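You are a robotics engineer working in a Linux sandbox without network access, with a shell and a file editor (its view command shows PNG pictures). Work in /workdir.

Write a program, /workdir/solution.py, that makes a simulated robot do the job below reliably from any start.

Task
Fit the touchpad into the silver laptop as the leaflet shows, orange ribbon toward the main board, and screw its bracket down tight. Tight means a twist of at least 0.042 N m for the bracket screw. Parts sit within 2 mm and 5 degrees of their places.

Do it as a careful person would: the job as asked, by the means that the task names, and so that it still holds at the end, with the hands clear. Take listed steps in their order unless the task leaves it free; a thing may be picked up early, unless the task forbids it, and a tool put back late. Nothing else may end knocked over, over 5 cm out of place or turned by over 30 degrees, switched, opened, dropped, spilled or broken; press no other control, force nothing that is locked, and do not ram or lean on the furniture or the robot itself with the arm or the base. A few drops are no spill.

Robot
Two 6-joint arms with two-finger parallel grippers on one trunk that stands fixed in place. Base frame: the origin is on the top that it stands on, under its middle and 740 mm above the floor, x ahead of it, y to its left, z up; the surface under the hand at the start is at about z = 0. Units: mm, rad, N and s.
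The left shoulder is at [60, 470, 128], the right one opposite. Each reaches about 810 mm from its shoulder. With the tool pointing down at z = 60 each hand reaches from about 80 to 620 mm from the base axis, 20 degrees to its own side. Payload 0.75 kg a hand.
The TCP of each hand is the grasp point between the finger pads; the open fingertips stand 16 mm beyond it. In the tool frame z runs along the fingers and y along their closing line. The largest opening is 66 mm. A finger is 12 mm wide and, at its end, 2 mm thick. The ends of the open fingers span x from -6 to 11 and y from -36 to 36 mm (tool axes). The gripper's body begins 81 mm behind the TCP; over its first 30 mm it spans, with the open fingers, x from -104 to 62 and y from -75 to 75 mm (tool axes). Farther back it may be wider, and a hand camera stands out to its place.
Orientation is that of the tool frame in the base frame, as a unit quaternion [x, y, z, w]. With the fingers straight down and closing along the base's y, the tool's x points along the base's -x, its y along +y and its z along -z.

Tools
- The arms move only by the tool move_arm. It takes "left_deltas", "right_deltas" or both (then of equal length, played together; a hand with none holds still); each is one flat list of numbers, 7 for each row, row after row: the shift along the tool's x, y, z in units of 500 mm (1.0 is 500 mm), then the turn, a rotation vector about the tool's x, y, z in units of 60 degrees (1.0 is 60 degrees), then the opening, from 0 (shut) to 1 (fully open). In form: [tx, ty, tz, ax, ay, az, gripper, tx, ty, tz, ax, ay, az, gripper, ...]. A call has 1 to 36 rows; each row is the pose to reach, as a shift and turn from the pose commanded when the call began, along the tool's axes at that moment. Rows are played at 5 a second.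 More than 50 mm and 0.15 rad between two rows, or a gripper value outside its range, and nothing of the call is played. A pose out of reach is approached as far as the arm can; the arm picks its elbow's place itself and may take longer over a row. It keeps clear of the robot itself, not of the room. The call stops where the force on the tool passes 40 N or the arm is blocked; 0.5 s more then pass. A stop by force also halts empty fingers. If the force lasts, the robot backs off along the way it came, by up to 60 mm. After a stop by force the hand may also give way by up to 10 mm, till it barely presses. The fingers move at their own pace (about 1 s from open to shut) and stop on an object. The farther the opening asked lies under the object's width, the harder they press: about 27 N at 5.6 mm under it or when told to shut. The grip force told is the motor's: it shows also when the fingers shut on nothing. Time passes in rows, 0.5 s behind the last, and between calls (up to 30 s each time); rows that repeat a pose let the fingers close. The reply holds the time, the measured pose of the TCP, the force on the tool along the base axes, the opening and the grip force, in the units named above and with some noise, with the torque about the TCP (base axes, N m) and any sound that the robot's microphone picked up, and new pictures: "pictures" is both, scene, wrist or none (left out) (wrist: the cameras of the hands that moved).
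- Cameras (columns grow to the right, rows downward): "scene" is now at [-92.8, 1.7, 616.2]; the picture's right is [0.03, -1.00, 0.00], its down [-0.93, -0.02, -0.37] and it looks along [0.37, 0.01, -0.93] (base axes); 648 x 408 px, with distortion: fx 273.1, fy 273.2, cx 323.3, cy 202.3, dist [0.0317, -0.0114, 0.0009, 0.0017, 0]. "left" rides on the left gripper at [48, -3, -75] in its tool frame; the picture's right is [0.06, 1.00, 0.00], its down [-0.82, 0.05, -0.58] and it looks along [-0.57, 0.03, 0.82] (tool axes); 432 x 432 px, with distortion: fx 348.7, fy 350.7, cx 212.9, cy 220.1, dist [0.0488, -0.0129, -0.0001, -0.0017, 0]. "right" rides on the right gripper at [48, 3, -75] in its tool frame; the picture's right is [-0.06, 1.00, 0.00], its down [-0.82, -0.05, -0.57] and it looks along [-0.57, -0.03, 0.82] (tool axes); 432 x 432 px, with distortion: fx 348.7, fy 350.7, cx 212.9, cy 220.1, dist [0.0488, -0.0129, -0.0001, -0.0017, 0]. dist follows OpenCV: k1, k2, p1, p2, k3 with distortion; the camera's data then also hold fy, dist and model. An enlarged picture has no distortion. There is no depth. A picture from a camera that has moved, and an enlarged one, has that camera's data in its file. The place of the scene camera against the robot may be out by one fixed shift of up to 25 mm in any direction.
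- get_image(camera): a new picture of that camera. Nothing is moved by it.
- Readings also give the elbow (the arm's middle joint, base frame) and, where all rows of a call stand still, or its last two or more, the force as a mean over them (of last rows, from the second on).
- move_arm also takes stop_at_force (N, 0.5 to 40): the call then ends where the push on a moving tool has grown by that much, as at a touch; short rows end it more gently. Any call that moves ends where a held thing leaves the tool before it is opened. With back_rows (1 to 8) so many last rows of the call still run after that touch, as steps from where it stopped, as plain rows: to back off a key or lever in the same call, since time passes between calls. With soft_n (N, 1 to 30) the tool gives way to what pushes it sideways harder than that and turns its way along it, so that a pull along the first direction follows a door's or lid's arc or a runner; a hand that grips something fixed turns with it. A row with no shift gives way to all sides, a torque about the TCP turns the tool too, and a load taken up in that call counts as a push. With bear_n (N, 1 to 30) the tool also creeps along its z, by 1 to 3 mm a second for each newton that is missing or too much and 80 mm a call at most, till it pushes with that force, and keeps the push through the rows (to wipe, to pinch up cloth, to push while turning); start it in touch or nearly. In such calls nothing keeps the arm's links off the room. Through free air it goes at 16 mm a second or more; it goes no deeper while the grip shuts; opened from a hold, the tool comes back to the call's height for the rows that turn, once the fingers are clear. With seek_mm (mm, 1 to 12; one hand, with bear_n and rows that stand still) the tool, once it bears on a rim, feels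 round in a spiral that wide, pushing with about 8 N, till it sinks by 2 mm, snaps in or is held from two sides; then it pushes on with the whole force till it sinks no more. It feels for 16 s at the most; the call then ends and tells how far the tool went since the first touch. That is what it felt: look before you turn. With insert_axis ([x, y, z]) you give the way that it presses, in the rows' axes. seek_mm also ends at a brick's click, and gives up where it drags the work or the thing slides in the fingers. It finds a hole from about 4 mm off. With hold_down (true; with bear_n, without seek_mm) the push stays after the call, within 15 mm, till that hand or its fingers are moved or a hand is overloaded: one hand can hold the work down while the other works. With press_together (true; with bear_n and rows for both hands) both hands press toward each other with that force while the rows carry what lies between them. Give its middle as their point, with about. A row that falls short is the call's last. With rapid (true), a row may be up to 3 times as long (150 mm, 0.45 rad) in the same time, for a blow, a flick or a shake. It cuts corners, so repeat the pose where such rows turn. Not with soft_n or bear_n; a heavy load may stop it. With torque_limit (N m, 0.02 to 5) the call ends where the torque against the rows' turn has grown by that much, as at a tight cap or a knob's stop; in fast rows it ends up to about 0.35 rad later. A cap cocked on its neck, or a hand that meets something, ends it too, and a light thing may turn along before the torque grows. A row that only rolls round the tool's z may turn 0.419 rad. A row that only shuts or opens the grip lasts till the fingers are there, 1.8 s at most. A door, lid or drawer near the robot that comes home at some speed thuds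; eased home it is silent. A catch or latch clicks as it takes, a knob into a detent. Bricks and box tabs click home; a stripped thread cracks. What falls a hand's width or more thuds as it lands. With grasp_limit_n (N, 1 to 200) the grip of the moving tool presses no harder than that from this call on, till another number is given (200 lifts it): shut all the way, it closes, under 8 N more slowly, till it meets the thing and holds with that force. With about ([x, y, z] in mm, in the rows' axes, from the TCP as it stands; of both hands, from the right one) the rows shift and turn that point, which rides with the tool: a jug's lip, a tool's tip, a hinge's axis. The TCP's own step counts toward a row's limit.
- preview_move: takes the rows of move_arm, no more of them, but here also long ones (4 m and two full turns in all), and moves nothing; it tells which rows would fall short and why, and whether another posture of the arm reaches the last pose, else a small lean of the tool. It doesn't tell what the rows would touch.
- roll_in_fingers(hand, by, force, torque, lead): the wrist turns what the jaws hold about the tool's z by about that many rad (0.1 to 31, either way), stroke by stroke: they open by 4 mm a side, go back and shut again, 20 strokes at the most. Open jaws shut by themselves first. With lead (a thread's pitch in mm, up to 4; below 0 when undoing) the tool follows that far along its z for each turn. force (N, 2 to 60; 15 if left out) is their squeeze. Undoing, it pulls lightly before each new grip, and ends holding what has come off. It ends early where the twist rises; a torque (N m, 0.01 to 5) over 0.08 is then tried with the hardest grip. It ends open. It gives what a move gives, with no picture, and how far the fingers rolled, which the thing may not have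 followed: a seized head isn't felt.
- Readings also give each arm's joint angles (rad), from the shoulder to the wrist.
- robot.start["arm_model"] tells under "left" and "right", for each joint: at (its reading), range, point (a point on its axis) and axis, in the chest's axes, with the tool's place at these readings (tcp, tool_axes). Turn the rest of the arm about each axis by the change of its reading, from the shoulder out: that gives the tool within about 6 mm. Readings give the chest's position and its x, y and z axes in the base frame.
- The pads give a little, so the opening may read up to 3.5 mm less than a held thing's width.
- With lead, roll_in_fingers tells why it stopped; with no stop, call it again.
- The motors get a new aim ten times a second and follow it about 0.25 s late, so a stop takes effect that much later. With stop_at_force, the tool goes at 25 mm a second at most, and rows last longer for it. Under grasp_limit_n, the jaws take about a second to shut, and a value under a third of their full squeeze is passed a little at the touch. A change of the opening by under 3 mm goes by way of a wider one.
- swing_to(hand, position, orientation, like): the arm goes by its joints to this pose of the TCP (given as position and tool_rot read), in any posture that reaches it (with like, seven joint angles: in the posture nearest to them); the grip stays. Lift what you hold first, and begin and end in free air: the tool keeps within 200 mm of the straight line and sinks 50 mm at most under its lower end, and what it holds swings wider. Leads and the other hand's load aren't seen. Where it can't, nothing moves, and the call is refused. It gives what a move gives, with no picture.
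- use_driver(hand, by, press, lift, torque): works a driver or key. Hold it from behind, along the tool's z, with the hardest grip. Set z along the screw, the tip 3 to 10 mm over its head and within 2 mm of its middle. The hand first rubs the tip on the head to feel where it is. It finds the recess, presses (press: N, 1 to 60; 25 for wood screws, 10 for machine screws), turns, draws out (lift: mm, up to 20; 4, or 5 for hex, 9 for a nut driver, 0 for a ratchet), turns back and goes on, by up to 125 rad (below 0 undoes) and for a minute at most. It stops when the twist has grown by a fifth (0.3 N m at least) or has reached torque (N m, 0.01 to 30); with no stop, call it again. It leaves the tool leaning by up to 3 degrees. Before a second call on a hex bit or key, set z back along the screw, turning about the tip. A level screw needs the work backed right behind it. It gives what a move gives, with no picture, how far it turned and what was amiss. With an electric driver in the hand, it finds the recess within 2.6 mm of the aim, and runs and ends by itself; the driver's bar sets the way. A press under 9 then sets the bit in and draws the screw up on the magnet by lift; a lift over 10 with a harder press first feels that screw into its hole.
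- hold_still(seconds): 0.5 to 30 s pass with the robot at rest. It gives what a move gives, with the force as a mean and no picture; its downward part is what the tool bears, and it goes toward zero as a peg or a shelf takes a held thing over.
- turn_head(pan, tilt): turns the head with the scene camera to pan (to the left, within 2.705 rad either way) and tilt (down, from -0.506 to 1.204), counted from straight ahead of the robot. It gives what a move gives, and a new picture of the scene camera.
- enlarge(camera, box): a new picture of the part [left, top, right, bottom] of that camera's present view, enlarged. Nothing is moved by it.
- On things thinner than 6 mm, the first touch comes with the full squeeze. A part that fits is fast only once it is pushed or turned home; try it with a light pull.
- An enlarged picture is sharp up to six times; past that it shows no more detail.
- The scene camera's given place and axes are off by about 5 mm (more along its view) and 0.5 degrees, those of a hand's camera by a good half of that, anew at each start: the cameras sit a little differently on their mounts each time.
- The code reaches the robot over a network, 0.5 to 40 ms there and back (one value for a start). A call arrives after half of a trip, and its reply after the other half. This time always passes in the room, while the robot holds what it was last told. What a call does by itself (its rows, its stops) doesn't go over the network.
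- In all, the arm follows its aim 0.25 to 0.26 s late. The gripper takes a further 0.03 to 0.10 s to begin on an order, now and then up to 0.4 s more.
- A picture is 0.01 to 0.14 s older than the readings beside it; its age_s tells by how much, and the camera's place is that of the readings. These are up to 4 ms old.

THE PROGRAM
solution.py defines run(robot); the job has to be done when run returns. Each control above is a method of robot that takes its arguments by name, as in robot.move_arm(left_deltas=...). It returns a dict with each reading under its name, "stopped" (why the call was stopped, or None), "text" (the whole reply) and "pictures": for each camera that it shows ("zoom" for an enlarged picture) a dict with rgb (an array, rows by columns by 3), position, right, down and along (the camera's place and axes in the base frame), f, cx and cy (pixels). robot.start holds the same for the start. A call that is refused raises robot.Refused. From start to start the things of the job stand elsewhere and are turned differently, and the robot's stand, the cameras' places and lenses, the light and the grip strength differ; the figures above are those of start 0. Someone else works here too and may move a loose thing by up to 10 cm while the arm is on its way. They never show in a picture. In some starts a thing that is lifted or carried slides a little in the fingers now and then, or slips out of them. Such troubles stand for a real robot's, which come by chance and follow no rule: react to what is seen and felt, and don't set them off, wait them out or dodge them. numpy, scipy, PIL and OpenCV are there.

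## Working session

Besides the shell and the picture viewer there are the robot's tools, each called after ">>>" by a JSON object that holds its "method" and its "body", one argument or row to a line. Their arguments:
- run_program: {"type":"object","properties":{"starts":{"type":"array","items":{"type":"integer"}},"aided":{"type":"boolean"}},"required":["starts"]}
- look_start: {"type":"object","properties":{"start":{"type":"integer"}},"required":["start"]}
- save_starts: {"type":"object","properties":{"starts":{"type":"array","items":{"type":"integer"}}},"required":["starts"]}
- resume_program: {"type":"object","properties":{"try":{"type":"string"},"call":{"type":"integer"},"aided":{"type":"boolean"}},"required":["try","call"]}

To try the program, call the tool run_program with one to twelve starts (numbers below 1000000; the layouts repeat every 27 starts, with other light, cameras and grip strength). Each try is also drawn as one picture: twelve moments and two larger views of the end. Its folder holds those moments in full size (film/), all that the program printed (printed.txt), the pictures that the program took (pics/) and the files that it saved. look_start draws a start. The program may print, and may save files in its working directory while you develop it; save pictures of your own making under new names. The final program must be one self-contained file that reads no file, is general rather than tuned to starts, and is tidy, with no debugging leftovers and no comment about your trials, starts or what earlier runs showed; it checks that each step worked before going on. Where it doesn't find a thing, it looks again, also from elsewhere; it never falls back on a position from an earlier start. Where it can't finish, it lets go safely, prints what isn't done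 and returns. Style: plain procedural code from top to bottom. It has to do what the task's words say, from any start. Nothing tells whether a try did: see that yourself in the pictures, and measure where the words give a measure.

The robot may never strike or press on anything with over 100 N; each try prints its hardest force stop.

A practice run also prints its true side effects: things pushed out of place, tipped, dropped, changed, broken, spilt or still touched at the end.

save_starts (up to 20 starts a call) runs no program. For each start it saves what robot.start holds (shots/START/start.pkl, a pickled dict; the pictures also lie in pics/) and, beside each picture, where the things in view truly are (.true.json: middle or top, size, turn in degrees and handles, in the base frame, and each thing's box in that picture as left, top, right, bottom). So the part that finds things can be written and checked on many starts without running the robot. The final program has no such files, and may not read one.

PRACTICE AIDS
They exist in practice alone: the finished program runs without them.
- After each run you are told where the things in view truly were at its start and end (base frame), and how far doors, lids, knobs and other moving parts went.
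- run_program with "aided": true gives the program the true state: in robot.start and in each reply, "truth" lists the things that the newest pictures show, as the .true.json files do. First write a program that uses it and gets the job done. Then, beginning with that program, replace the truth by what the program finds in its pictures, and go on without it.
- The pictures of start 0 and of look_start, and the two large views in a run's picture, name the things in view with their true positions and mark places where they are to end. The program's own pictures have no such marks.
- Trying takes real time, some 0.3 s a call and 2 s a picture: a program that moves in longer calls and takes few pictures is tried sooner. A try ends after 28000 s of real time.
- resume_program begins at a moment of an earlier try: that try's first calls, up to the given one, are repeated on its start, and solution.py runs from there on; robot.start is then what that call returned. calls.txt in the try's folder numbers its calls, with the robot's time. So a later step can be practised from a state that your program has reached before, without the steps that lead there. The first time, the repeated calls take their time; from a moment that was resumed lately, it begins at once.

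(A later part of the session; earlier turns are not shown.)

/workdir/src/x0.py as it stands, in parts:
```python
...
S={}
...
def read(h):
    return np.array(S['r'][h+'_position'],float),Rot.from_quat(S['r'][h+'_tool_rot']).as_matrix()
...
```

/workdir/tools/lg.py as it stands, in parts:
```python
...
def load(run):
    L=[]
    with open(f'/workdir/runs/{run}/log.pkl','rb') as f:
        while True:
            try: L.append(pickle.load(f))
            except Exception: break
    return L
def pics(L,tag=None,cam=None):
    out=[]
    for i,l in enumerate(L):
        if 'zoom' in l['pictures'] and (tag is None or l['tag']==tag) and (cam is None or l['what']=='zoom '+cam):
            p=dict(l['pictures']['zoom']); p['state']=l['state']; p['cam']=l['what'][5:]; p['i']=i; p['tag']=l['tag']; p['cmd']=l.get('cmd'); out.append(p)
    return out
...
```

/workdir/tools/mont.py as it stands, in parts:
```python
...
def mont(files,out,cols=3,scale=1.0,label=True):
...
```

View /tmp/a.png

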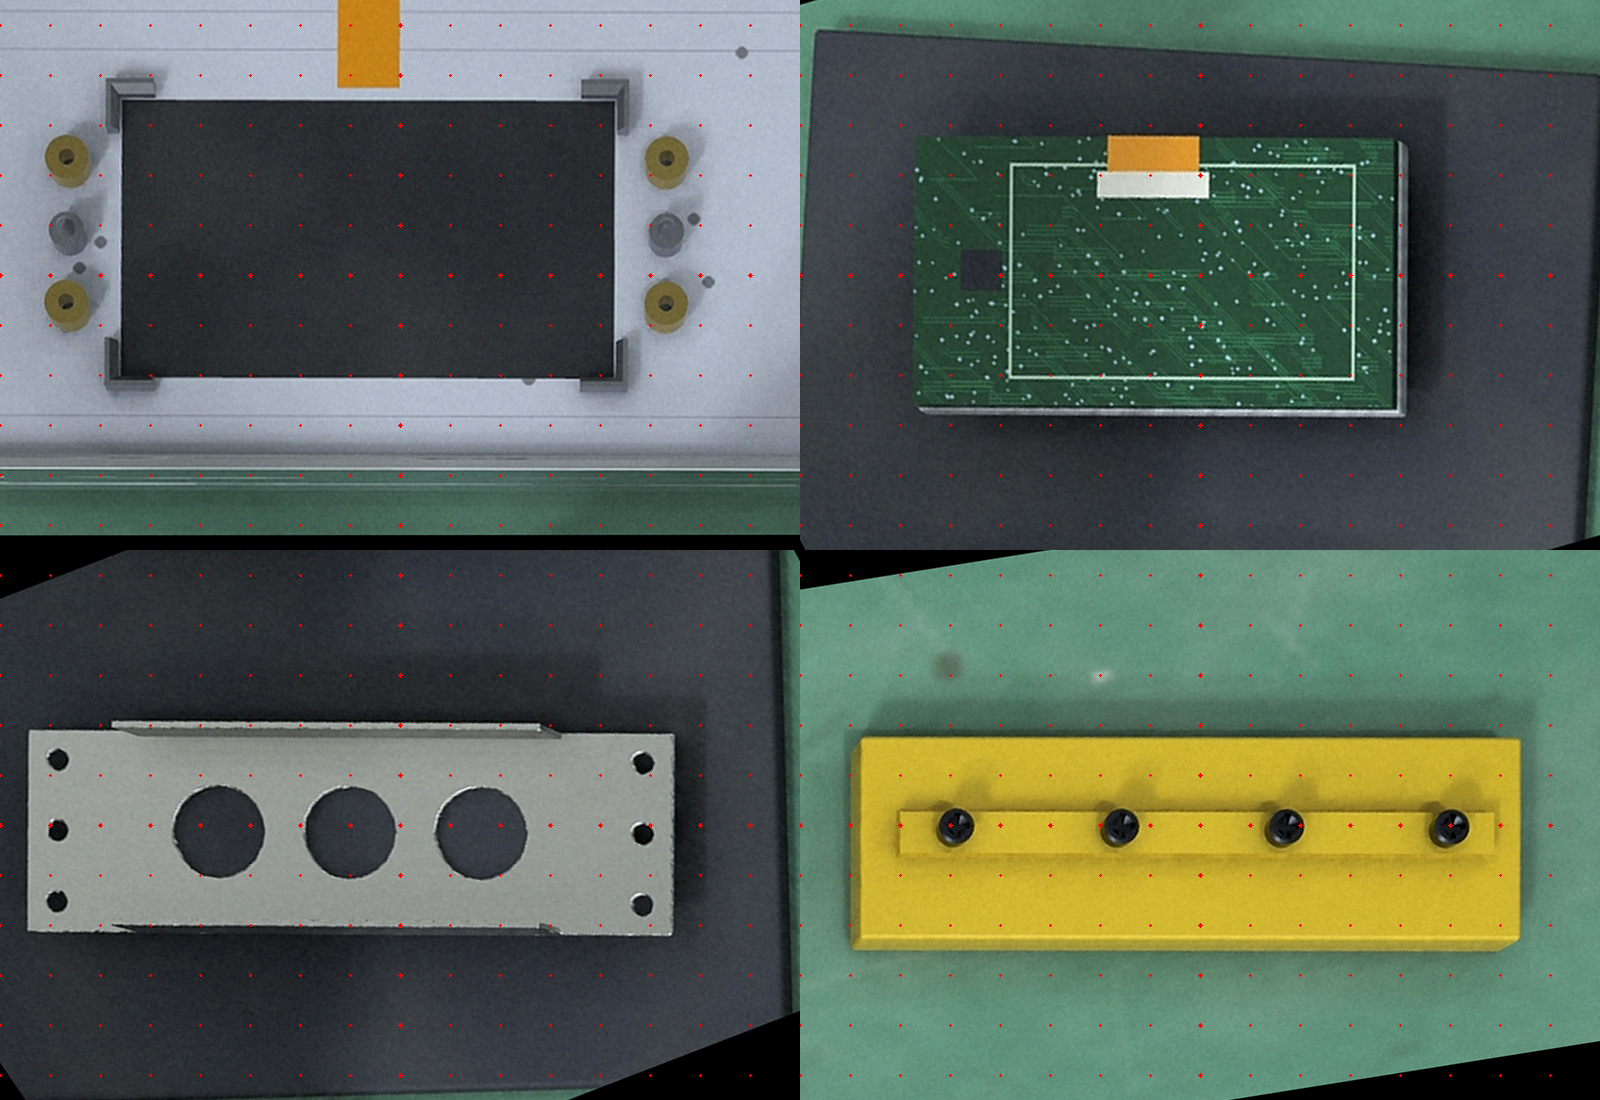

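View /tmp/b.png

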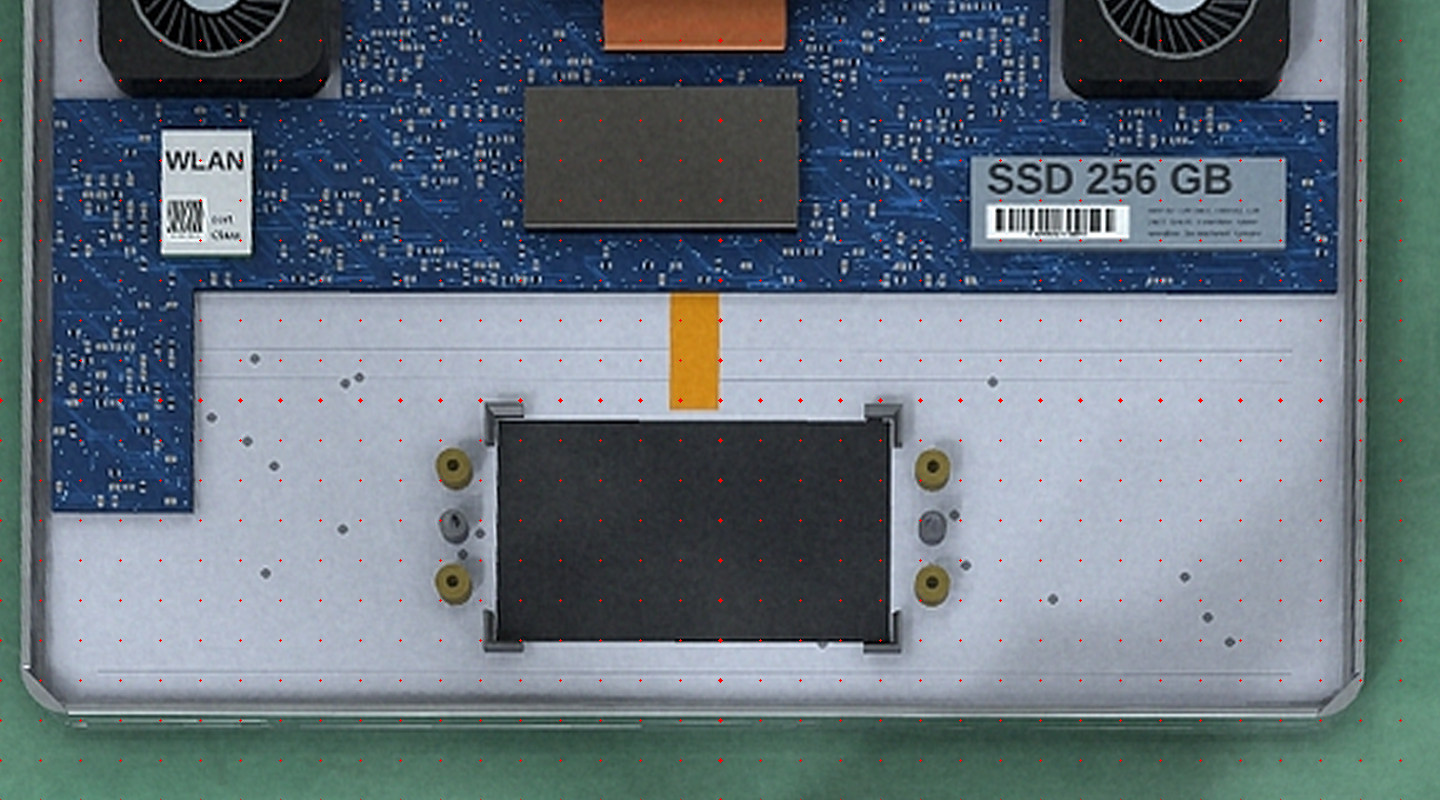

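```bash
cd /workdir; cat > src/a_geom.py <<'EOF'
import cv2
import numpy as np
from scipy.spatial.transform import Rotation

# ---------------------------------------------------------------- poses (4 x 4, mm and rad)


def pose(shift=(0, 0, 0), turn=(0, 0, 0)):
    T = np.eye(4)
    T[:3, :3] = cv2.Rodrigues(np.array(turn, float))[0]
    T[:3, 3] = shift
    return T


def at(x=0.0, y=0.0, z=0.0, yaw=0.0):
    return pose((x, y, z), (0, 0, yaw))


def inv(T):
    return np.linalg.inv(T)


def apply(T, points):
    return np.asarray(points, float) @ T[:3, :3].T + T[:3, 3]


def turn_of(T):
    return Rotation.from_matrix(T[:3, :3]).as_rotvec()


def yaw_of(T):
    return float(np.arctan2(T[1, 0], T[0, 0]))


def tilt_of(T):
    return float(np.arccos(min(1.0, abs(T[2, 2]))))


def wrap(angle, period=2 * np.pi):
    return (angle + period / 2) % period - period / 2


def norm(v):
    return float(np.linalg.norm(v))


def gap(A, B):
    """Shift and turn, along the outer frame's axes, that lead from pose A to pose B."""
    return np.r_[B[:3, 3] - A[:3, 3], turn_of(B[:3, :3] @ A[:3, :3].T)]


DOWN = pose(turn=(0, np.pi, 0))


EOF
cat > src/b_vision.py <<'EOF'
# ---------------------------------------------------------------- finding outlines in pictures
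#
# An outline is an array with one row for each edge point: its place (3), the edge's direction (3), the way out
# of the shape (3), the colour mix that is greater inside than outside (3) and the height of the wall below it.

LIGHT = np.array([1, 1, 1]) / 3
WARM = np.array([1.0, 0, -1.0])
GREEN = np.array([-1.0, 2.0, -1.0])


def line(a, b, colour, wall=0.0, step=1.5):
    """An edge from a to b, with the inside on its left."""
    a, b = np.array(a, float), np.array(b, float)
    count = max(2, round(norm(b - a) / step))
    along = (b - a) / norm(b - a)
    places = a + np.outer((np.arange(count) + 0.5) / count, b - a)
    return np.c_[places, np.tile(np.r_[along, along[1], -along[0], 0, colour, wall], (count, 1))]


def rectangle(x0, x1, y0, y1, z, colour, wall=0.0, cut=0.7, step=1.5):
    sides = [((x0 + cut, y0), (x1 - cut, y0)), ((x1, y0 + cut), (x1, y1 - cut)),
             ((x1 - cut, y1), (x0 + cut, y1)), ((x0, y1 - cut), (x0, y0 + cut))]
    return np.vstack([line((*a, z), (*b, z), colour, wall, step) for a, b in sides])


def circle(x, y, z, radius, colour, wall=0.0, count=24, hole=False):
    a = np.arange(count) * 2 * np.pi / count
    out = np.c_[np.cos(a), np.sin(a), 0 * a]
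    along = np.c_[-np.sin(a), np.cos(a), 0 * a]
    sign = -1 if hole else 1
    return np.c_[out * radius + (x, y, z), sign * along, sign * out, np.tile(np.r_[colour, wall], (count, 1))]


def project(view, points):
    """Pixels and depths of points that are given in the frame in which the view has its pose."""
    local = apply(inv(view["pose"]), points)
    depth = np.maximum(local[..., 2], 1.0)
    return local[..., :2] / depth[..., None] * view["f"] + (view["cx"], view["cy"]), depth


def on_plane(view, pixel, z):
    ray = view["pose"][:3, :3] @ ((pixel[0] - view["cx"]) / view["f"], (pixel[1] - view["cy"]) / view["f"], 1)
    return view["pose"][:3, 3] + ray * (z - view["pose"][2, 3]) / ray[2]


def sample(image, pixels, border=cv2.BORDER_REPLICATE):
    grid = np.clip(pixels, -1e4, 1e4).astype(np.float32)
    if grid.ndim == 2:
        return cv2.remap(image, grid[None], None, cv2.INTER_LINEAR, borderMode=border)[0]
    return cv2.remap(image, grid, None, cv2.INTER_LINEAR, borderMode=border)


def make_view(picture, camera):
    rgb = cv2.GaussianBlur(np.asarray(picture["rgb"], np.float32), (0, 0), 0.8)
    clear = np.zeros(rgb.shape[:2], np.uint8)
    clear[3:-3, 3:-3] = 255
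    return dict(rgb=rgb, clear=clear, pose=camera, f=picture["f"], cx=picture["cx"], cy=picture["cy"])


def hide(view, corners, margin=2):
    """Marks what lies behind a convex body as not seen."""
    hull = cv2.convexHull(np.clip(project(view, corners)[0], -3e4, 3e4).round().astype(np.int32))
    cv2.fillPoly(view["clear"], [hull], 0)
    cv2.polylines(view["clear"], [hull], True, 0, 2 * int(margin) + 1)


def is_clear(view, pixels):
    return sample(view["clear"], pixels, cv2.BORDER_CONSTANT) == 255


def lay_out(view, outline, T):
    """Where an outline at pose T shows: points, pixels, outward normals, doubt (pixels) and what is in sight.

    Where the wall under an edge faces the camera, the edge may show anywhere on that wall."""
    points = outline[:, :3].copy()
    pixels = project(view, apply(T, points))[0]
    along = project(view, apply(T, points + 0.05 * outline[:, 3:6]))[0] - pixels
    out = project(view, apply(T, points + 0.05 * outline[:, 6:9]))[0] - pixels
    normals = along[:, ::-1] * (1, -1) / (np.linalg.norm(along, axis=1)[:, None] + 1e-9)
    normals *= np.where((normals * out).sum(1) < 0, -1, 1)[:, None]
    foot = project(view, apply(T, points - np.outer(outline[:, 12], (0, 0, 1))))[0]
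    doubt = np.maximum(((foot - pixels) * normals).sum(1), 0) / 2
    points[:, 2] -= (doubt > 0) * outline[:, 12] / 2
    pixels = project(view, apply(T, points))[0]
    return points, pixels, normals, doubt, is_clear(view, pixels)


def find_edges(view, pixels, normals, colours, reach, least=0.03):
    """Looks along each normal for the step in colour; gives its distance in pixels, nan where there is none."""
    steps = np.arange(-np.ceil(reach) - 1.5, np.ceil(reach) + 1.6, 0.5)
    spots = pixels[:, None] + normals[:, None] * steps[:, None]
    side = normals[:, None, ::-1] * (1, -1)
    rgb = sum(sample(view["rgb"], spots + k * side) for k in (-1, 0, 1)) / 3
    value = (rgb * colours[:, None]).sum(2)
    fall = (value[:, :-4] - value[:, 4:]) / 2
    steps = steps[2:-2]
    contrast = fall / (rgb.mean(2)[:, 2:-2] + 20) * is_clear(view, spots[:, 2:-2])
    peak = (fall[:, 1:-1] >= fall[:, :-2]) & (fall[:, 1:-1] > fall[:, 2:]) & (contrast[:, 1:-1] > least)
    merit = peak * np.sqrt(np.abs(contrast[:, 1:-1])) * np.exp(-0.7 * (steps[1:-1] / reach) ** 2)
    rows, best = np.arange(len(pixels)), merit.argmax(1) + 1
    a, b, c = fall[rows, best - 1], fall[rows, best], fall[rows, best + 1]
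    found = steps[best] + 0.25 * (a - c) / np.minimum(a - 2 * b + c, -1e-6)
    return np.where(merit.max(1) > 0, found, np.nan)


def fit(views, outline, T, slack, reach=3.0, prior=None):
    """Moves an outline from pose T onto the edges in the views, looking up to reach (mm) away for them.

    slack tells how far the pose may lie from the prior, along and about its own axes (mm, rad). Gives the
    pose, the share of the points in sight that met an edge, and the pose's information matrix."""
    prior = T if prior is None else prior
    stiffness = np.diag(1 / np.square(slack))
    share, information = 0.0, stiffness
    for shrink in (1, 0.7, 0.4, 0.2, 0.1, 0):
        matches, in_sight = [], 0
        for view in views:
            points, pixels, normals, doubt, seen = lay_out(view, outline, T)
            if seen.sum() < 3:
                continue
            scale = view["f"] / np.median(project(view, apply(T, points[seen]))[1])
            span = max(2.5, 0.15 * scale, reach * shrink * scale)
            seen &= doubt < span
            if not seen.any():
                continue
            in_sight += seen.sum()
            offset = find_edges(view, pixels[seen], normals[seen], outline[seen, 9:12], span)
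            use = np.flatnonzero(seen)[np.isfinite(offset)]
            target = (pixels[use] * normals[use]).sum(1) + offset[np.isfinite(offset)]
            noise = np.hypot(max(0.35, 0.04 * scale, reach * shrink * scale / 4), doubt[use])
            matches.append((view, points[use], normals[use], target, noise))
        if sum(len(match[1]) for match in matches) < 8:
            return T, 0.0, stiffness
        for _ in range(4):
            slopes, misses = [], []
            for view, points, normals, target, noise in matches:
                M = inv(view["pose"]) @ T
                local = apply(M, points)
                flat = local[:, :2] / local[:, 2:]
                pull = np.c_[normals, -(normals * flat).sum(1)] * view["f"] / local[:, 2:] @ M[:3, :3]
                slopes.append(np.c_[pull, np.cross(points, pull)] / noise[:, None])
                misses.append((target - ((flat * view["f"] + (view["cx"], view["cy"])) * normals).sum(1)) / noise)
            slopes, misses = np.vstack(slopes), np.concatenate(misses)
            weighted = slopes.T / (1 + (misses / 2.5) ** 2) ** 2
            information = weighted @ slopes / 4 + stiffness
            home = gap(np.eye(4), inv(T) @ prior)
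            step = np.linalg.solve(information, weighted @ misses / 4 + stiffness @ home)
            T = T @ pose(step[:3], step[3:])
        share = (np.abs(misses) < 2.5).sum() / max(in_sight, 20)
    return T, float(share), information


def search(view, outline, T, radius, yaws, cell=1.0, blur=1.5):
    """The pose in the plane of T, within radius and at one of the yaws, at which the outline matches best."""
    size = int(np.hypot(*outline[:, :2].T).max() / cell * 1.15) + 3
    half = size + int(radius / cell)
    x, y = np.meshgrid(*[np.arange(-half, half + 1) * cell] * 2)
    pixels, depth = project(view, apply(T, np.dstack([x, y, 0 * x])))
    soft = cv2.GaussianBlur(view["rgb"], (0, 0), max(0.3, 0.4 * cell * view["f"] / depth[half, half]))
    flat = cv2.GaussianBlur(np.log(sample(soft, pixels) + 20), (0, 0), blur)
    clear = cv2.erode(is_clear(view, pixels).astype(np.uint8), np.ones((3, 3), np.uint8))
    fields = []
    for colour in np.unique(outline[:, 9:12], axis=0):
        slope = np.dstack(np.gradient(flat @ colour.astype(np.float32))[::-1])
        slope *= (clear / (np.linalg.norm(slope, axis=2) + 0.06 / blur))[..., None]
        fields.append(((outline[:, 9:12] == colour).all(1), slope.astype(np.float32)))
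    eye = apply(inv(T), view["pose"][:3, 3])
    best = (-np.inf, T)
    for yaw in yaws:
        points, out = apply(at(yaw=yaw), outline[:, :3]), apply(at(yaw=yaw), outline[:, 6:9])
        points = eye + (points - eye) * (eye[2] / (eye[2] - points[:, 2]))[:, None]
        cells = np.clip((points[:, :2] / cell).round().astype(int) + size, 0, 2 * size)
        score = 0
        for chosen, slope in fields:
            stamp = np.zeros((2 * size + 1, 2 * size + 1, 2), np.float32)
            np.add.at(stamp, (cells[chosen, 1], cells[chosen, 0]), -out[chosen, :2])
            score = score + cv2.matchTemplate(slope, stamp, cv2.TM_CCORR) / len(outline)
        _, top, _, (column, row) = cv2.minMaxLoc(score)
        if top > best[0]:
            best = (top, T @ at((column + size - half) * cell, (row + size - half) * cell, 0, yaw))
    return best[1], best[0]


EOF
cat > tools/vz.py <<'EOF'
from tools.lg import *
for f in sorted(glob.glob('/workdir/src/[a-w]_*.py')): exec(compile(open(f).read(),f,'exec'))
def campose(p):
    T=np.eye(4); U,_,V=np.linalg.svd(np.c_[p['right'],p['down'],p['along']]); T[:3,:3]=U@V; T[:3,3]=p['position']; return T
def draw(view,items,k=2,raw=None):
    im=np.clip(view['rgb'][:,:,::-1] if raw is None else raw[:,:,::-1],0,255).astype('u1').copy()
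    e=cv2.morphologyEx(view['clear'],cv2.MORPH_GRADIENT,np.ones((2,2),'u1'))>0; im[e]=(255,128,0)
    im=cv2.resize(im,None,fx=k,fy=k,interpolation=cv2.INTER_CUBIC)
    for o,T in items:
        _,px,n,d,s=lay_out(view,o,T)
        for p,ok,dd in zip(px,s,d):
            if abs(p).max()<5000: cv2.circle(im,tuple(int(v) for v in (((p+.5)*k-.5)*8).round()),8,((0,0,255) if dd<1 else (0,255,255)) if ok else (255,0,255),-1,cv2.LINE_AA,3)
    return im
from scipy.optimize import least_squares
def bundle(views,Ts,build,par,free,rounds=3,span=3):
    """refine model parameters and per view poses"""
    par=dict(par)
    for r in range(rounds):
        o=build(par); H=np.zeros((len(free),)*2); g=np.zeros(len(free)); allr=[]
        os_=[build({**par,k:par[k]+1e-3}) for k in free]
        for i,v in enumerate(views):
            vs=v if isinstance(v,list) else [v]
            Ts[i],sh,_=fit(vs,o,Ts[i],[30]*3+[.2]*3,0.5)
            if sh<0.5: continue
            A=[];B=[];R=[]
            for v in vs:
                pts,px,n,d,s=lay_out(v,o,Ts[i])
                sc=v['f']/np.median(project(v,apply(Ts[i],pts))[1])
                off=find_edges(v,px,n,o[:,9:12],max(span,span*sc/6)); ok=s&np.isfinite(off)&(d<2.5)
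                sg=np.hypot(max(.35,.04*sc),d)[ok]; res=off[ok]/sg; w=1/np.sqrt(1+(res/2)**2)/sg
                def dv(P,T): return ((project(v,apply(T,P))[0]-px)*n).sum(1)[ok]
                A.append(np.array([dv(pts+(q[:,:3]-o[:,:3] if len(q)==len(o) else 0),Ts[i])/1e-3 for q in os_]).T*w[:,None])
                B.append(np.array([dv(pts,Ts[i]@pose(e[:3],e[3:]))/1e-5 for e in np.eye(6)*1e-5]).T*w[:,None]); R.append(off[ok]*w); allr.append(off[ok])
            A,B,R=np.vstack(A),np.vstack(B),np.concatenate(R)
            Q=np.linalg.qr(B)[0]; A-=Q@(Q.T@A); H+=A.T@A; g+=A.T@R
        H+=np.eye(len(free)); dlt=np.linalg.solve(H,g)
        for k,x in zip(free,dlt): par[k]+=x
    sd=np.sqrt(np.diag(np.linalg.inv(H)))
    print('mad px',np.median(np.abs(np.concatenate(allr))),' '.join(f'{k}={par[k]:.2f}({s:.2f})' for k,s in zip(free,sd)))
    return par
EOF
cat > /tmp/t.py <<'EOF'
from tools.vz import *
import time
def seat(p):
    o=[rectangle(-p['a'],p['a'],-p['b'],p['b'],0,-LIGHT,cut=9.2)]
    o+=[line((-p['ow'],54,p['oz']),(-p['ow'],31,p['oz']),WARM),line((p['ow'],31,p['oz']),(p['ow'],54,p['oz']),WARM),line((-5,p['oy'],p['oz']),(5,p['oy'],p['oz']),WARM)]
    o+=[line((-120,p['by'],p['bz']),(-10,p['by'],p['bz']),-LIGHT,step=3),line((10,p['by'],p['bz']),(150,p['by'],p['bz']),-LIGHT,step=3)]
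    o+=[circle(sx*p['px'],sy*p['py'],p['pz'],p['pr'],WARM,4.5) for sx in(-1,1) for sy in (-1,1)]
    return np.vstack(o)
par=dict(a=48,b=27,ow=6,oz=0,oy=29.5,by=58,bz=0,px=58,py=14,pz=4.3,pr=4.3)
o=seat(par); V=[];Ts=[];meta=[]
for r in ('007_start0','007_start2','007_start3','007_start9'):
    L=load(r); out=[]
    for p in pics(L,'seat'):
        v=make_view(p,campose(p)); t0=time.time()
        cv2.fillPoly(v['clear'],[np.array([[0,140],[105,115],[118,185],[10,432],[0,432]]),np.array([[432,140],[320,115],[308,185],[400,432],[432,432]])],0)
        T,sc=search(v,o,at(140,30,8,-np.pi/2),35,np.radians(np.arange(-12,13,3)),1.5)
        T,sh,I=fit([v],o,T,[30]*3+[.2]*3,6)
        T,sh,I=fit([v],o,T,[30]*3+[.2]*3,2)
        out.append('%.2f/%.2f'%(sc,sh))
        V.append(v);Ts.append(T);p.pop('rgb');meta.append((r,p))
    print(r,' '.join(out),time.time()-t0)
par=bundle(V,Ts,seat,par,[k for k in par if k!='px'],5)
o=seat(par)
res=[]
for v,T,(r,p) in zip(V,Ts,meta):
    T,sh,I=fit([v],o,T,[30]*3+[.2]*3,1); res.append((r,p,inv(v['pose'])@T,sh,I))
pickle.dump(res,open('/tmp/seatfits.pkl','wb'))
mont([draw(V[i],[(o,Ts[i])],1.5) for i in (2,30,100)],'/tmp/a.png',3)
EOF
python3 - < /tmp/t.py
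```

```text
007_start0 0.70/1.00 0.70/1.00 0.63/1.00 0.61/1.00 0.49/1.00 0.52/1.00 0.61/1.00 0.59/1.00 0.55/0.99 0.56/1.00 0.62/1.00 0.62/1.00 0.62/1.00 0.62/1.00 0.63/1.00 0.64/1.00 0.64/1.00 0.65/1.00 0.64/1.00 0.67/1.00 0.62/1.00 0.61/1.00 0.62/1.00 0.64/1.00 0.67/1.00 0.61/1.00 0.58/1.00 0.45/1.00 0.49/1.00 0.55/1.00 0.58/1.00 0.55/1.00 0.56/1.00 0.60/1.00 0.61/1.00 0.61/1.00 0.60/1.00 0.60/1.00 0.61/1.00 0.62/1.00 0.64/1.00 0.62/1.00 0.52/1.00 0.68/1.00 0.54/1.00 0.64/1.00 0.11978435516357422
007_start2 0.65/0.99 0.69/1.00 0.66/1.00 0.66/1.00 0.49/1.00 0.56/1.00 0.61/1.00 0.62/1.00 0.56/1.00 0.56/1.00 0.68/1.00 0.69/1.00 0.68/1.00 0.66/1.00 0.67/1.00 0.68/0.99 0.68/1.00 0.69/1.00 0.67/1.00 0.71/1.00 0.57/1.00 0.58/1.00 0.72/1.00 0.71/1.00 0.73/1.00 0.64/1.00 0.68/1.00 0.45/1.00 0.64/1.00 0.62/1.00 0.56/1.00 0.59/1.00 0.60/1.00 0.65/1.00 0.65/1.00 0.65/1.00 0.69/1.00 0.68/1.00 0.68/1.00 0.67/1.00 0.69/1.00 0.65/1.00 0.69/1.00 0.70/1.00 0.67/1.00 0.62/1.00 0.15163660049438477
007_start3 0.69/1.00 0.74/1.00 0.71/1.00 0.69/1.00 0.50/1.00 0.56/1.00 0.67/1.00 0.64/1.00 0.57/1.00 0.58/1.00 0.72/1.00 0.73/1.00 0.72/1.00 0.70/1.00 0.71/1.00 0.73/1.00 0.72/1.00 0.72/1.00 0.71/1.00 0.74/1.00 0.64/1.00 0.59/1.00 0.75/1.00 0.67/1.00 0.70/0.98 0.65/0.99 0.68/0.99 0.44/1.00 0.54/0.99 0.61/0.99 0.57/0.99 0.57/0.99 0.55/0.97 0.63/0.98 0.62/0.98 0.62/0.99 0.65/0.98 0.64/0.99 0.64/0.98 0.66/0.99 0.68/0.99 0.63/0.98 0.60/0.98 0.70/1.00 0.59/1.00 0.64/0.98 0.1431875228881836
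007_start9 0.69/1.00 0.74/1.00 0.72/1.00 0.70/1.00 0.51/1.00 0.56/1.00 0.67/1.00 0.61/1.00 0.57/1.00 0.54/0.99 0.73/1.00 0.73/1.00 0.73/1.00 0.70/1.00 0.70/1.00 0.72/1.00 0.71/1.00 0.72/1.00 0.71/1.00 0.72/1.00 0.66/1.00 0.54/1.00 0.73/1.00 0.57/1.00 0.66/0.98 0.62/0.97 0.62/0.99 0.47/1.00 0.48/0.97 0.61/0.98 0.63/0.99 0.55/0.99 0.56/1.00 0.62/0.97 0.63/0.98 0.63/0.98 0.60/0.98 0.61/0.98 0.62/0.97 0.61/0.97 0.63/0.98 0.60/0.98 0.50/0.98 0.68/0.98 0.51/0.96 0.67/0.98 0.11848807334899902
mad px 0.05886419868794102 a=48.01(0.00) b=27.01(0.00) ow=5.99(0.00) oz=0.23(0.01) oy=29.55(0.01) by=58.08(0.01) bz=0.07(0.03) py=14.05(0.00) pz=4.55(0.01) pr=4.11(0.00)
```

```bash
cd /workdir; cat > src/c_kin.py <<'EOF'
# ---------------------------------------------------------------- the arms' kinematics

JOINTS = [0, 1, 3, 4, 5, 6]


def read_chain(start, hand):
    model = start["arm_model"][hand]
    chest = np.array(start["chest position"]).round()
    axes = np.array(model["axis"], float)[JOINTS]
    tool = pose(model["tcp"] + chest, turn_of(np.array(model["tool_axes"]).T))
    return dict(at=np.array(model["at"])[JOINTS], points=np.array(model["point"])[JOINTS] + chest,
                axes=axes / np.linalg.norm(axes, axis=1)[:, None], tool=tool, range=np.array(model["range"])[JOINTS])


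def forward(chain, angles):
    """The tool's pose at these joint angles, and its Jacobian."""
    T, axes, points = np.eye(4), [], []
    for axis, point, change in zip(chain["axes"], chain["points"], angles - chain["at"]):
        axes.append(T[:3, :3] @ axis)
        points.append(apply(T, point))
        joint = pose(turn=axis * change)
        joint[:3, 3] = point - joint[:3, :3] @ point
        T = T @ joint
    T = T @ chain["tool"]
    return T, np.vstack([np.cross(axes, T[:3, 3] - points).T, np.transpose(axes)])


def backward(chain, T, angles):
    for _ in range(40):
        now, jacobian = forward(chain, angles)
        step = np.linalg.lstsq(jacobian, gap(now, T), rcond=None)[0]
        angles = angles + step * min(1, 0.3 / (np.abs(step).max() + 1e-12))
        if np.abs(step).max() < 1e-5:
            break
    return angles


EOF
cat > /tmp/t2.py <<'EOF'
from tools.vz import *
res=pickle.load(open('/tmp/seatfits.pkl','rb'))
def tool(s,h):
    return pose(s[h+'_position'],Rot.from_quat(s[h+'_tool_rot']).as_rotvec())
for r in ('007_start0','007_start2','007_start3','007_start9'):
    L=load(r)
    for h in ('left','right'):
        ch=read_chain(L[0],h)
        D=[x for x in res if x[0]==r and x[1]['cam']==h]
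        Ms=[inv(tool(p['state'],h))@campose(p) for _,p,_,_,_ in D]
        g=np.array([gap(Ms[0],M) for M in Ms]); m=g.mean(0); M0=pose(Ms[0][:3,3]+m[:3],turn_of(pose(turn=m[3:])@Ms[0]))
        qs=[backward(ch,campose(p)@inv(M0),np.array(p['state'][h+'_joint angles'])[JOINTS]) for _,p,_,_,_ in D]
        def resid(x,raw=False):
            M=M0@pose(x[6:9],x[9:12]); S=at(x[12],30,x[13],-np.pi/2)
            e=np.array([gap(forward(ch,q+x[:6])[0]@at(z=16),S@inv(d[2])@inv(M)@at(z=16)) for q,d in zip(qs,D)])
            if raw: return e*[1,1,1,57.3,57.3,57.3]
            return np.r_[(e/[.3,.3,.3,.003,.003,.003]).ravel(),x[:6]/.05,x[6:9]/2.5,x[9:12]/.005,(x[12]-140)/.3,(x[13]-8)/5]
        x=least_squares(resid,np.r_[np.zeros(12),140,8],x_scale='jac').x
        e=resid(x,True)
        print(r,h,'dq',np.degrees(x[:6]).round(2),'cam',x[6:9].round(1),np.degrees(x[9:12]).round(2),x[12:].round(1),'rms',e.std(0).round(2))
        if r=='007_start0' : print(M0[:3,3],turn_of(M0),g.std(0))
        if r=='007_start0' and h=='right':
            for ee,q in zip(e,qs): print(ee.round(2),q)
EOF
python3 - < /tmp/t2.py
```

```text
007_start0 left dq [-0.2   0.3  -0.24 -0.14  0.47 -1.85] cam [0.5 0.1 4.7] [0.11 0.1  0.08] [140.    9.5] rms [0.09 0.1  0.14 0.04 0.05 0.03]
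[ 47.323  -3.01  -75.658] [-0.489 -0.462  1.46 ] [0.207 0.131 0.182 0.001 0.001 0.001]
007_start0 right dq [-0.23 -0.68 -0.09  1.52 -0.31  4.58] cam [-1.6 -1.7 -1.3] [0.03 0.24 0.24] [140.1  11.3] rms [0.28 0.14 0.14 0.04 0.06 0.03]
[ 47.708   2.218 -75.377] [-0.47  -0.498  1.574] [0.234 0.19  0.141 0.001 0.001 0.001]
[ 0.94 -0.23  0.17 -0.    0.12 -0.09] [ 1.384  0.465  1.173 -0.008  1.51  -0.181]
[ 0.22  0.08  0.22 -0.01  0.01 -0.03] [ 1.401  0.464  1.371 -0.009  1.304 -0.165]
[-0.14  0.14 -0.02  0.   -0.03  0.02] [ 1.401  0.504  1.433 -0.009  1.195 -0.165]
[-0.39 -0.16 -0.07 -0.03  0.02  0.04] [ 1.395  0.454  1.584 -0.01   1.122 -0.17 ]
[-0.1   0.03 -0.28  0.03 -0.07 -0.01] [ 1.412  0.611  1.281 -0.009  1.25  -0.156]
[-0.09  0.05  0.    0.05 -0.   -0.  ] [ 1.436  0.517  1.426 -0.01   1.219 -0.131]
[-0.12  0.08 -0.21 -0.02  0.01  0.02] [ 1.374  0.515  1.413 -0.01   1.224 -0.188]
[ 0.18 -0.01 -0.15 -0.01 -0.03 -0.04] [ 1.426  0.516  1.333 -0.009  1.319  0.643]
[ 0.03 -0.22  0.28  0.13  0.08 -0.  ] [ 1.435  0.556  1.191 -0.006  1.402  1.434]
[ 0.42  0.03 -0.01  0.08  0.2   0.02] [ 1.39   0.527  1.303 -0.01   1.328 -0.965]
[-0.18 -0.    0.15  0.    0.    0.02] [ 1.4    0.507  1.459 -0.011  1.193 -0.167]
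[-0.32  0.1   0.08 -0.02  0.01  0.01] [ 1.396  0.506  1.46  -0.011  1.193 -0.172]
[-0.16 -0.09  0.03 -0.03  0.01  0.03] [ 1.399  0.506  1.462 -0.011  1.191 -0.168]
[-0.12  0.3   0.05 -0.01 -0.02  0.  ] [ 1.407  0.505  1.464 -0.011  1.19  -0.16 ]
[-0.04  0.09  0.06 -0.01 -0.04  0.02] [ 1.406  0.505  1.463 -0.011  1.191 -0.163]
[-0.28  0.05 -0.    0.01 -0.01  0.02] [ 1.404  0.505  1.436 -0.009  1.206 -0.165]
[-0.17 -0.11 -0.09 -0.02  0.01  0.02] [ 1.402  0.493  1.484 -0.009  1.187 -0.167]
[ 0.1  -0.13  0.02 -0.02  0.    0.01] [ 1.402  0.492  1.444 -0.008  1.232 -0.168]
[-0.22  0.03 -0.06 -0.01 -0.01  0.02] [ 1.402  0.494  1.462 -0.008  1.18  -0.168]
[ 0.07  0.14  0.07  0.01 -0.05 -0.05] [ 1.392  0.382  1.624  0.033  0.947 -0.198]
[ 0.03 -0.13 -0.08 -0.03 -0.05 -0.03] [ 1.416  0.629  1.177 -0.039  1.541 -0.149]
[ 0.29 -0.28 -0.26  0.01  0.03 -0.02] [ 1.323  0.543  1.356  0.196  1.32  -0.303]
[-0.    0.07  0.07 -0.   -0.01  0.  ] [ 1.46   0.498  1.424 -0.152  1.229 -0.063]
007_start2 left dq [-0.13  0.05 -0.23  1.53 -0.53  4.12] cam [-0.6  1.  -2.7] [0.17 0.26 0.14] [140.1   9.7] rms [0.15 0.11 0.18 0.05 0.05 0.02]
007_start2 right dq [-0.34  0.19 -0.12 -0.3   1.21  1.25] cam [-1.6  1.5 -4.8] [0.02 0.07 0.09] [139.9   8.2] rms [0.15 0.13 0.14 0.05 0.07 0.02]
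007_start3 left dq [-0.63 -0.47  0.28  1.66  0.09  1.72] cam [-1.3  0.4  0. ] [-0.24  0.16  0.11] [140.   10.3] rms [0.16 0.14 0.15 0.05 0.05 0.03]
007_start3 right dq [ 1.06  0.88 -0.5  -3.5  -0.22 -2.42] cam [2.1 3.2 1.2] [-0.13  0.13  0.03] [140.    8.2] rms [0.22 0.11 0.23 0.03 0.1  0.02]
007_start9 left dq [-1.8  -0.91  0.74  4.1   0.64 -0.85] cam [1.3 2.4 3.9] [ 0.28 -0.01 -0.01] [140.   10.3] rms [0.16 0.15 0.18 0.04 0.05 0.03]
007_start9 right dq [ 0.39 -0.27 -0.18  0.37 -1.3  -1.5 ] cam [ 0.2 -3.7 -1.3] [-0.35  0.08  0.04] [140.1  11.7] rms [0.45 0.13 0.18 0.05 0.11 0.04]
```

```bash
cd /workdir; python3 - <<'EOF'
s=open('src/b_vision.py').read()
s=s.replace('''def fit(views, outline, T, slack, reach=3.0, prior=None):
    """Moves an outline from pose T onto the edges in the views, looking up to reach (mm) away for them.
''','''def fit(sights, T, slack, reach=3.0, prior=None):
    """Moves a thing from pose T onto its edges in the sights (view, outline), looking up to reach (mm) away.
''').replace("        for view in views:\n            points, pixels, normals, doubt","        for view, outline in sights:\n            points, pixels, normals, doubt")
s=s.replace('''    normals = along[:, ::-1] * (1, -1) / (np.linalg.norm(along, axis=1)[:, None] + 1e-9)
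    normals *= np.where((normals * out).sum(1) < 0, -1, 1)[:, None]
''','''    normals = outward(along, out)
''').replace('''def lay_out(''','''def outward(along, out):
    normals = along[:, ::-1] * (1, -1) / (np.linalg.norm(along, axis=1)[:, None] + 1e-9)
    return normals * np.where((normals * out).sum(1) < 0, -1, 1)[:, None]


def lay_out(''')
s=s.replace('''        points, out = apply(at(yaw=yaw), outline[:, :3]), apply(at(yaw=yaw), outline[:, 6:9])
        points = eye + (points - eye) * (eye[2] / (eye[2] - points[:, 2]))[:, None]
        cells = np.clip((points[:, :2] / cell)''','''        rays = apply(at(yaw=yaw), [outline[:, :3] + 0.05 * way for way in (0, outline[:, 3:6], outline[:, 6:9])]) - eye
        points, along, out = (eye - rays * eye[2] / rays[..., 2:])[..., :2]
        out = outward(along - points, out - points)
        cells = np.clip((points / cell)''').replace("-out[chosen, :2]","-out[chosen]")
open('src/b_vision.py','w').write(s)
s=open('tools/vz.py').read()
s=s[:s.index('def bundle')]+'''def bundle(views,Ts,build,par,free,rounds=3,span=3,slack=[30]*3+[.2]*3,priors=None,reach=0.5,minshare=.5):
    par=dict(par)
    for r in range(rounds):
        H=np.zeros((len(free),)*2); g=np.zeros(len(free)); allr=[]
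        for i,v in enumerate(views):
            vs=v if isinstance(v,list) else [v]
            pr=None if priors is None else priors[i]
            Ts[i],sh,_=fit([(v,build(par,v)) for v in vs],Ts[i],slack,reach,pr)
            if sh<minshare: continue
            A=[np.zeros((6,len(free)))];B=[np.diag(2/np.array(slack))];R=[np.zeros(6) if pr is None else 2*gap(np.eye(4),inv(Ts[i])@pr)/slack]
            for v in vs:
                o=build(par,v); os_=[build({**par,k:par[k]+1e-4},v) for k in free]
                pts,px,n,d,s=lay_out(v,o,Ts[i])
                sc=v['f']/np.median(project(v,apply(Ts[i],pts))[1])
                off=find_edges(v,px,n,o[:,9:12],max(span,span*sc/6)); ok=s&np.isfinite(off)&(d<2.5)
                sg=np.hypot(max(.35,.04*sc)*span/3,d)[ok]; res=off[ok]/sg; w=1/np.sqrt(1+(res/2)**2)/sg
                def dv(P,T): return ((project(v,apply(T,P))[0]-px)*n).sum(1)[ok]
                A.append(np.array([dv(pts+(q[:,:3]-o[:,:3] if len(q)==len(o) else 0),Ts[i])/1e-4 for q in os_]).T*w[:,None])
                B.append(np.array([dv(pts,Ts[i]@pose(e[:3],e[3:]))/1e-5 for e in np.eye(6)*1e-5]).T*w[:,None]); R.append(off[ok]*w); allr.append(off[ok])
            A,B,R=np.vstack(A),np.vstack(B),np.concatenate(R)
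            Q=np.linalg.qr(B)[0]; A-=Q@(Q.T@A); H+=A.T@A; g+=A.T@R
        H+=np.eye(len(free)); dlt=np.linalg.solve(H,g)
        for k,x in zip(free,dlt): par[k]+=x
    sd=np.sqrt(np.diag(np.linalg.inv(H)))
    print('mad px %.3f'%np.median(np.abs(np.concatenate(allr))),' '.join(f'{k}={par[k]:.2f}({s:.2f})' for k,s in zip(free,sd)))
    return par
def tool(s,h):
    return pose(s[h+'_position'],Rot.from_quat(s[h+'_tool_rot']).as_rotvec())
'''
open('tools/vz.py','w').write(s)
s=open('/tmp/t2.py').read()
s=s.replace("for r in (","MT={}\nfor r in (",1)
s=s[:s.index("        print(r,h")]+"        MT[r,h]=(M0,M0@pose(x[6:9],x[9:12]),x[:6])\npickle.dump(MT,open('/tmp/MT.pkl','wb'))\n"
open('/tmp/t2.py','w').write(s)
EOF
python3 - < /tmp/t2.py
cat > /tmp/t.py <<'EOF'
from tools.vz import *
MT=pickle.load(open('/tmp/MT.pkl','rb'))
L=load('007_start0'); P=pics(L,'tips','right'); M=MT['007_start0','right'][1]
def back(p,px,s,y=0):
    w=p['state']['right_gripper_width']; ray=M[:3,:3]@[(px[0]-p['cx'])/p['f'],(px[1]-p['cy'])/p['f'],1]
    return M[:3,3]+ray*(s*(w/2+y)-M[1,3])/ray[1]
for px in ((263,221),(302,368),(284,430)): print(back(P[1],px,-1))
for px in ((655-432,153),(631-432,307),(682-432,430)): print(back(P[2],px,1))
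def tri(obs):
    A=np.zeros((3,3));b=np.zeros(3)
    for p,px,s in obs:
        w=p['state']['right_gripper_width']; ray=M[:3,:3]@[(px[0]-p['cx'])/p['f'],(px[1]-p['cy'])/p['f'],1]; ray=ray*[1,s,1]/norm(ray); c=M[:3,3]*[1,s,1]-[0,w/2,0]
        Q=np.eye(3)-np.outer(ray,ray);A+=Q;b+=Q@c
    return np.linalg.solve(A,b)
print(tri([(P[1],(263,221),-1),(P[2],(223,153),1),(P[5],(1019-864,195),-1),(P[5],(1186-864,183),1)]))
print(tri([(P[1],(302,368),-1),(P[2],(199,307),1),(P[5],(1032-864,343),-1),(P[5],(1189-864,332),1)]))
C=tri([(P[1],(239,221),-1),(P[2],(250,151),1),(P[5],(994-864,195),-1),(P[5],(1212-864,180),1)]);print(C)
N=[]
for p,a,b,s in [(P[1],(239,221),(0,307),-1),(P[2],(250,151),(431,194),1),(P[5],(130,195),(0,262),-1),(P[5],(348,180),(431,213),1)]:
    r=[(M[:3,:3]@[(px[0]-p['cx'])/p['f'],(px[1]-p['cy'])/p['f'],1])*[1,s,1] for px in (a,b)]; n=np.cross(*r);N.append(n/norm(n))
print(np.linalg.svd(np.array(N))[2][-1])
print([p['state']['right_gripper_width'] for p in P])
EOF
python3 - < /tmp/t.py
```

```text
[  8.685 -32.95   14.939]
[ -1.18  -32.95   14.859]
[ -2.198 -32.95    9.379]
[ 8.326 32.95  15.93 ]
[-1.837 32.95  16.098]
[-3.663 32.95   4.966]
[ 8.745 -0.188 14.869]
[-1.141 -0.219 14.818]
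[ 8.767  1.307 14.984]
[-0.187 -0.397  0.898]
[65.9, 65.9, 65.9, 33.1, 33.1, 10.1]
```

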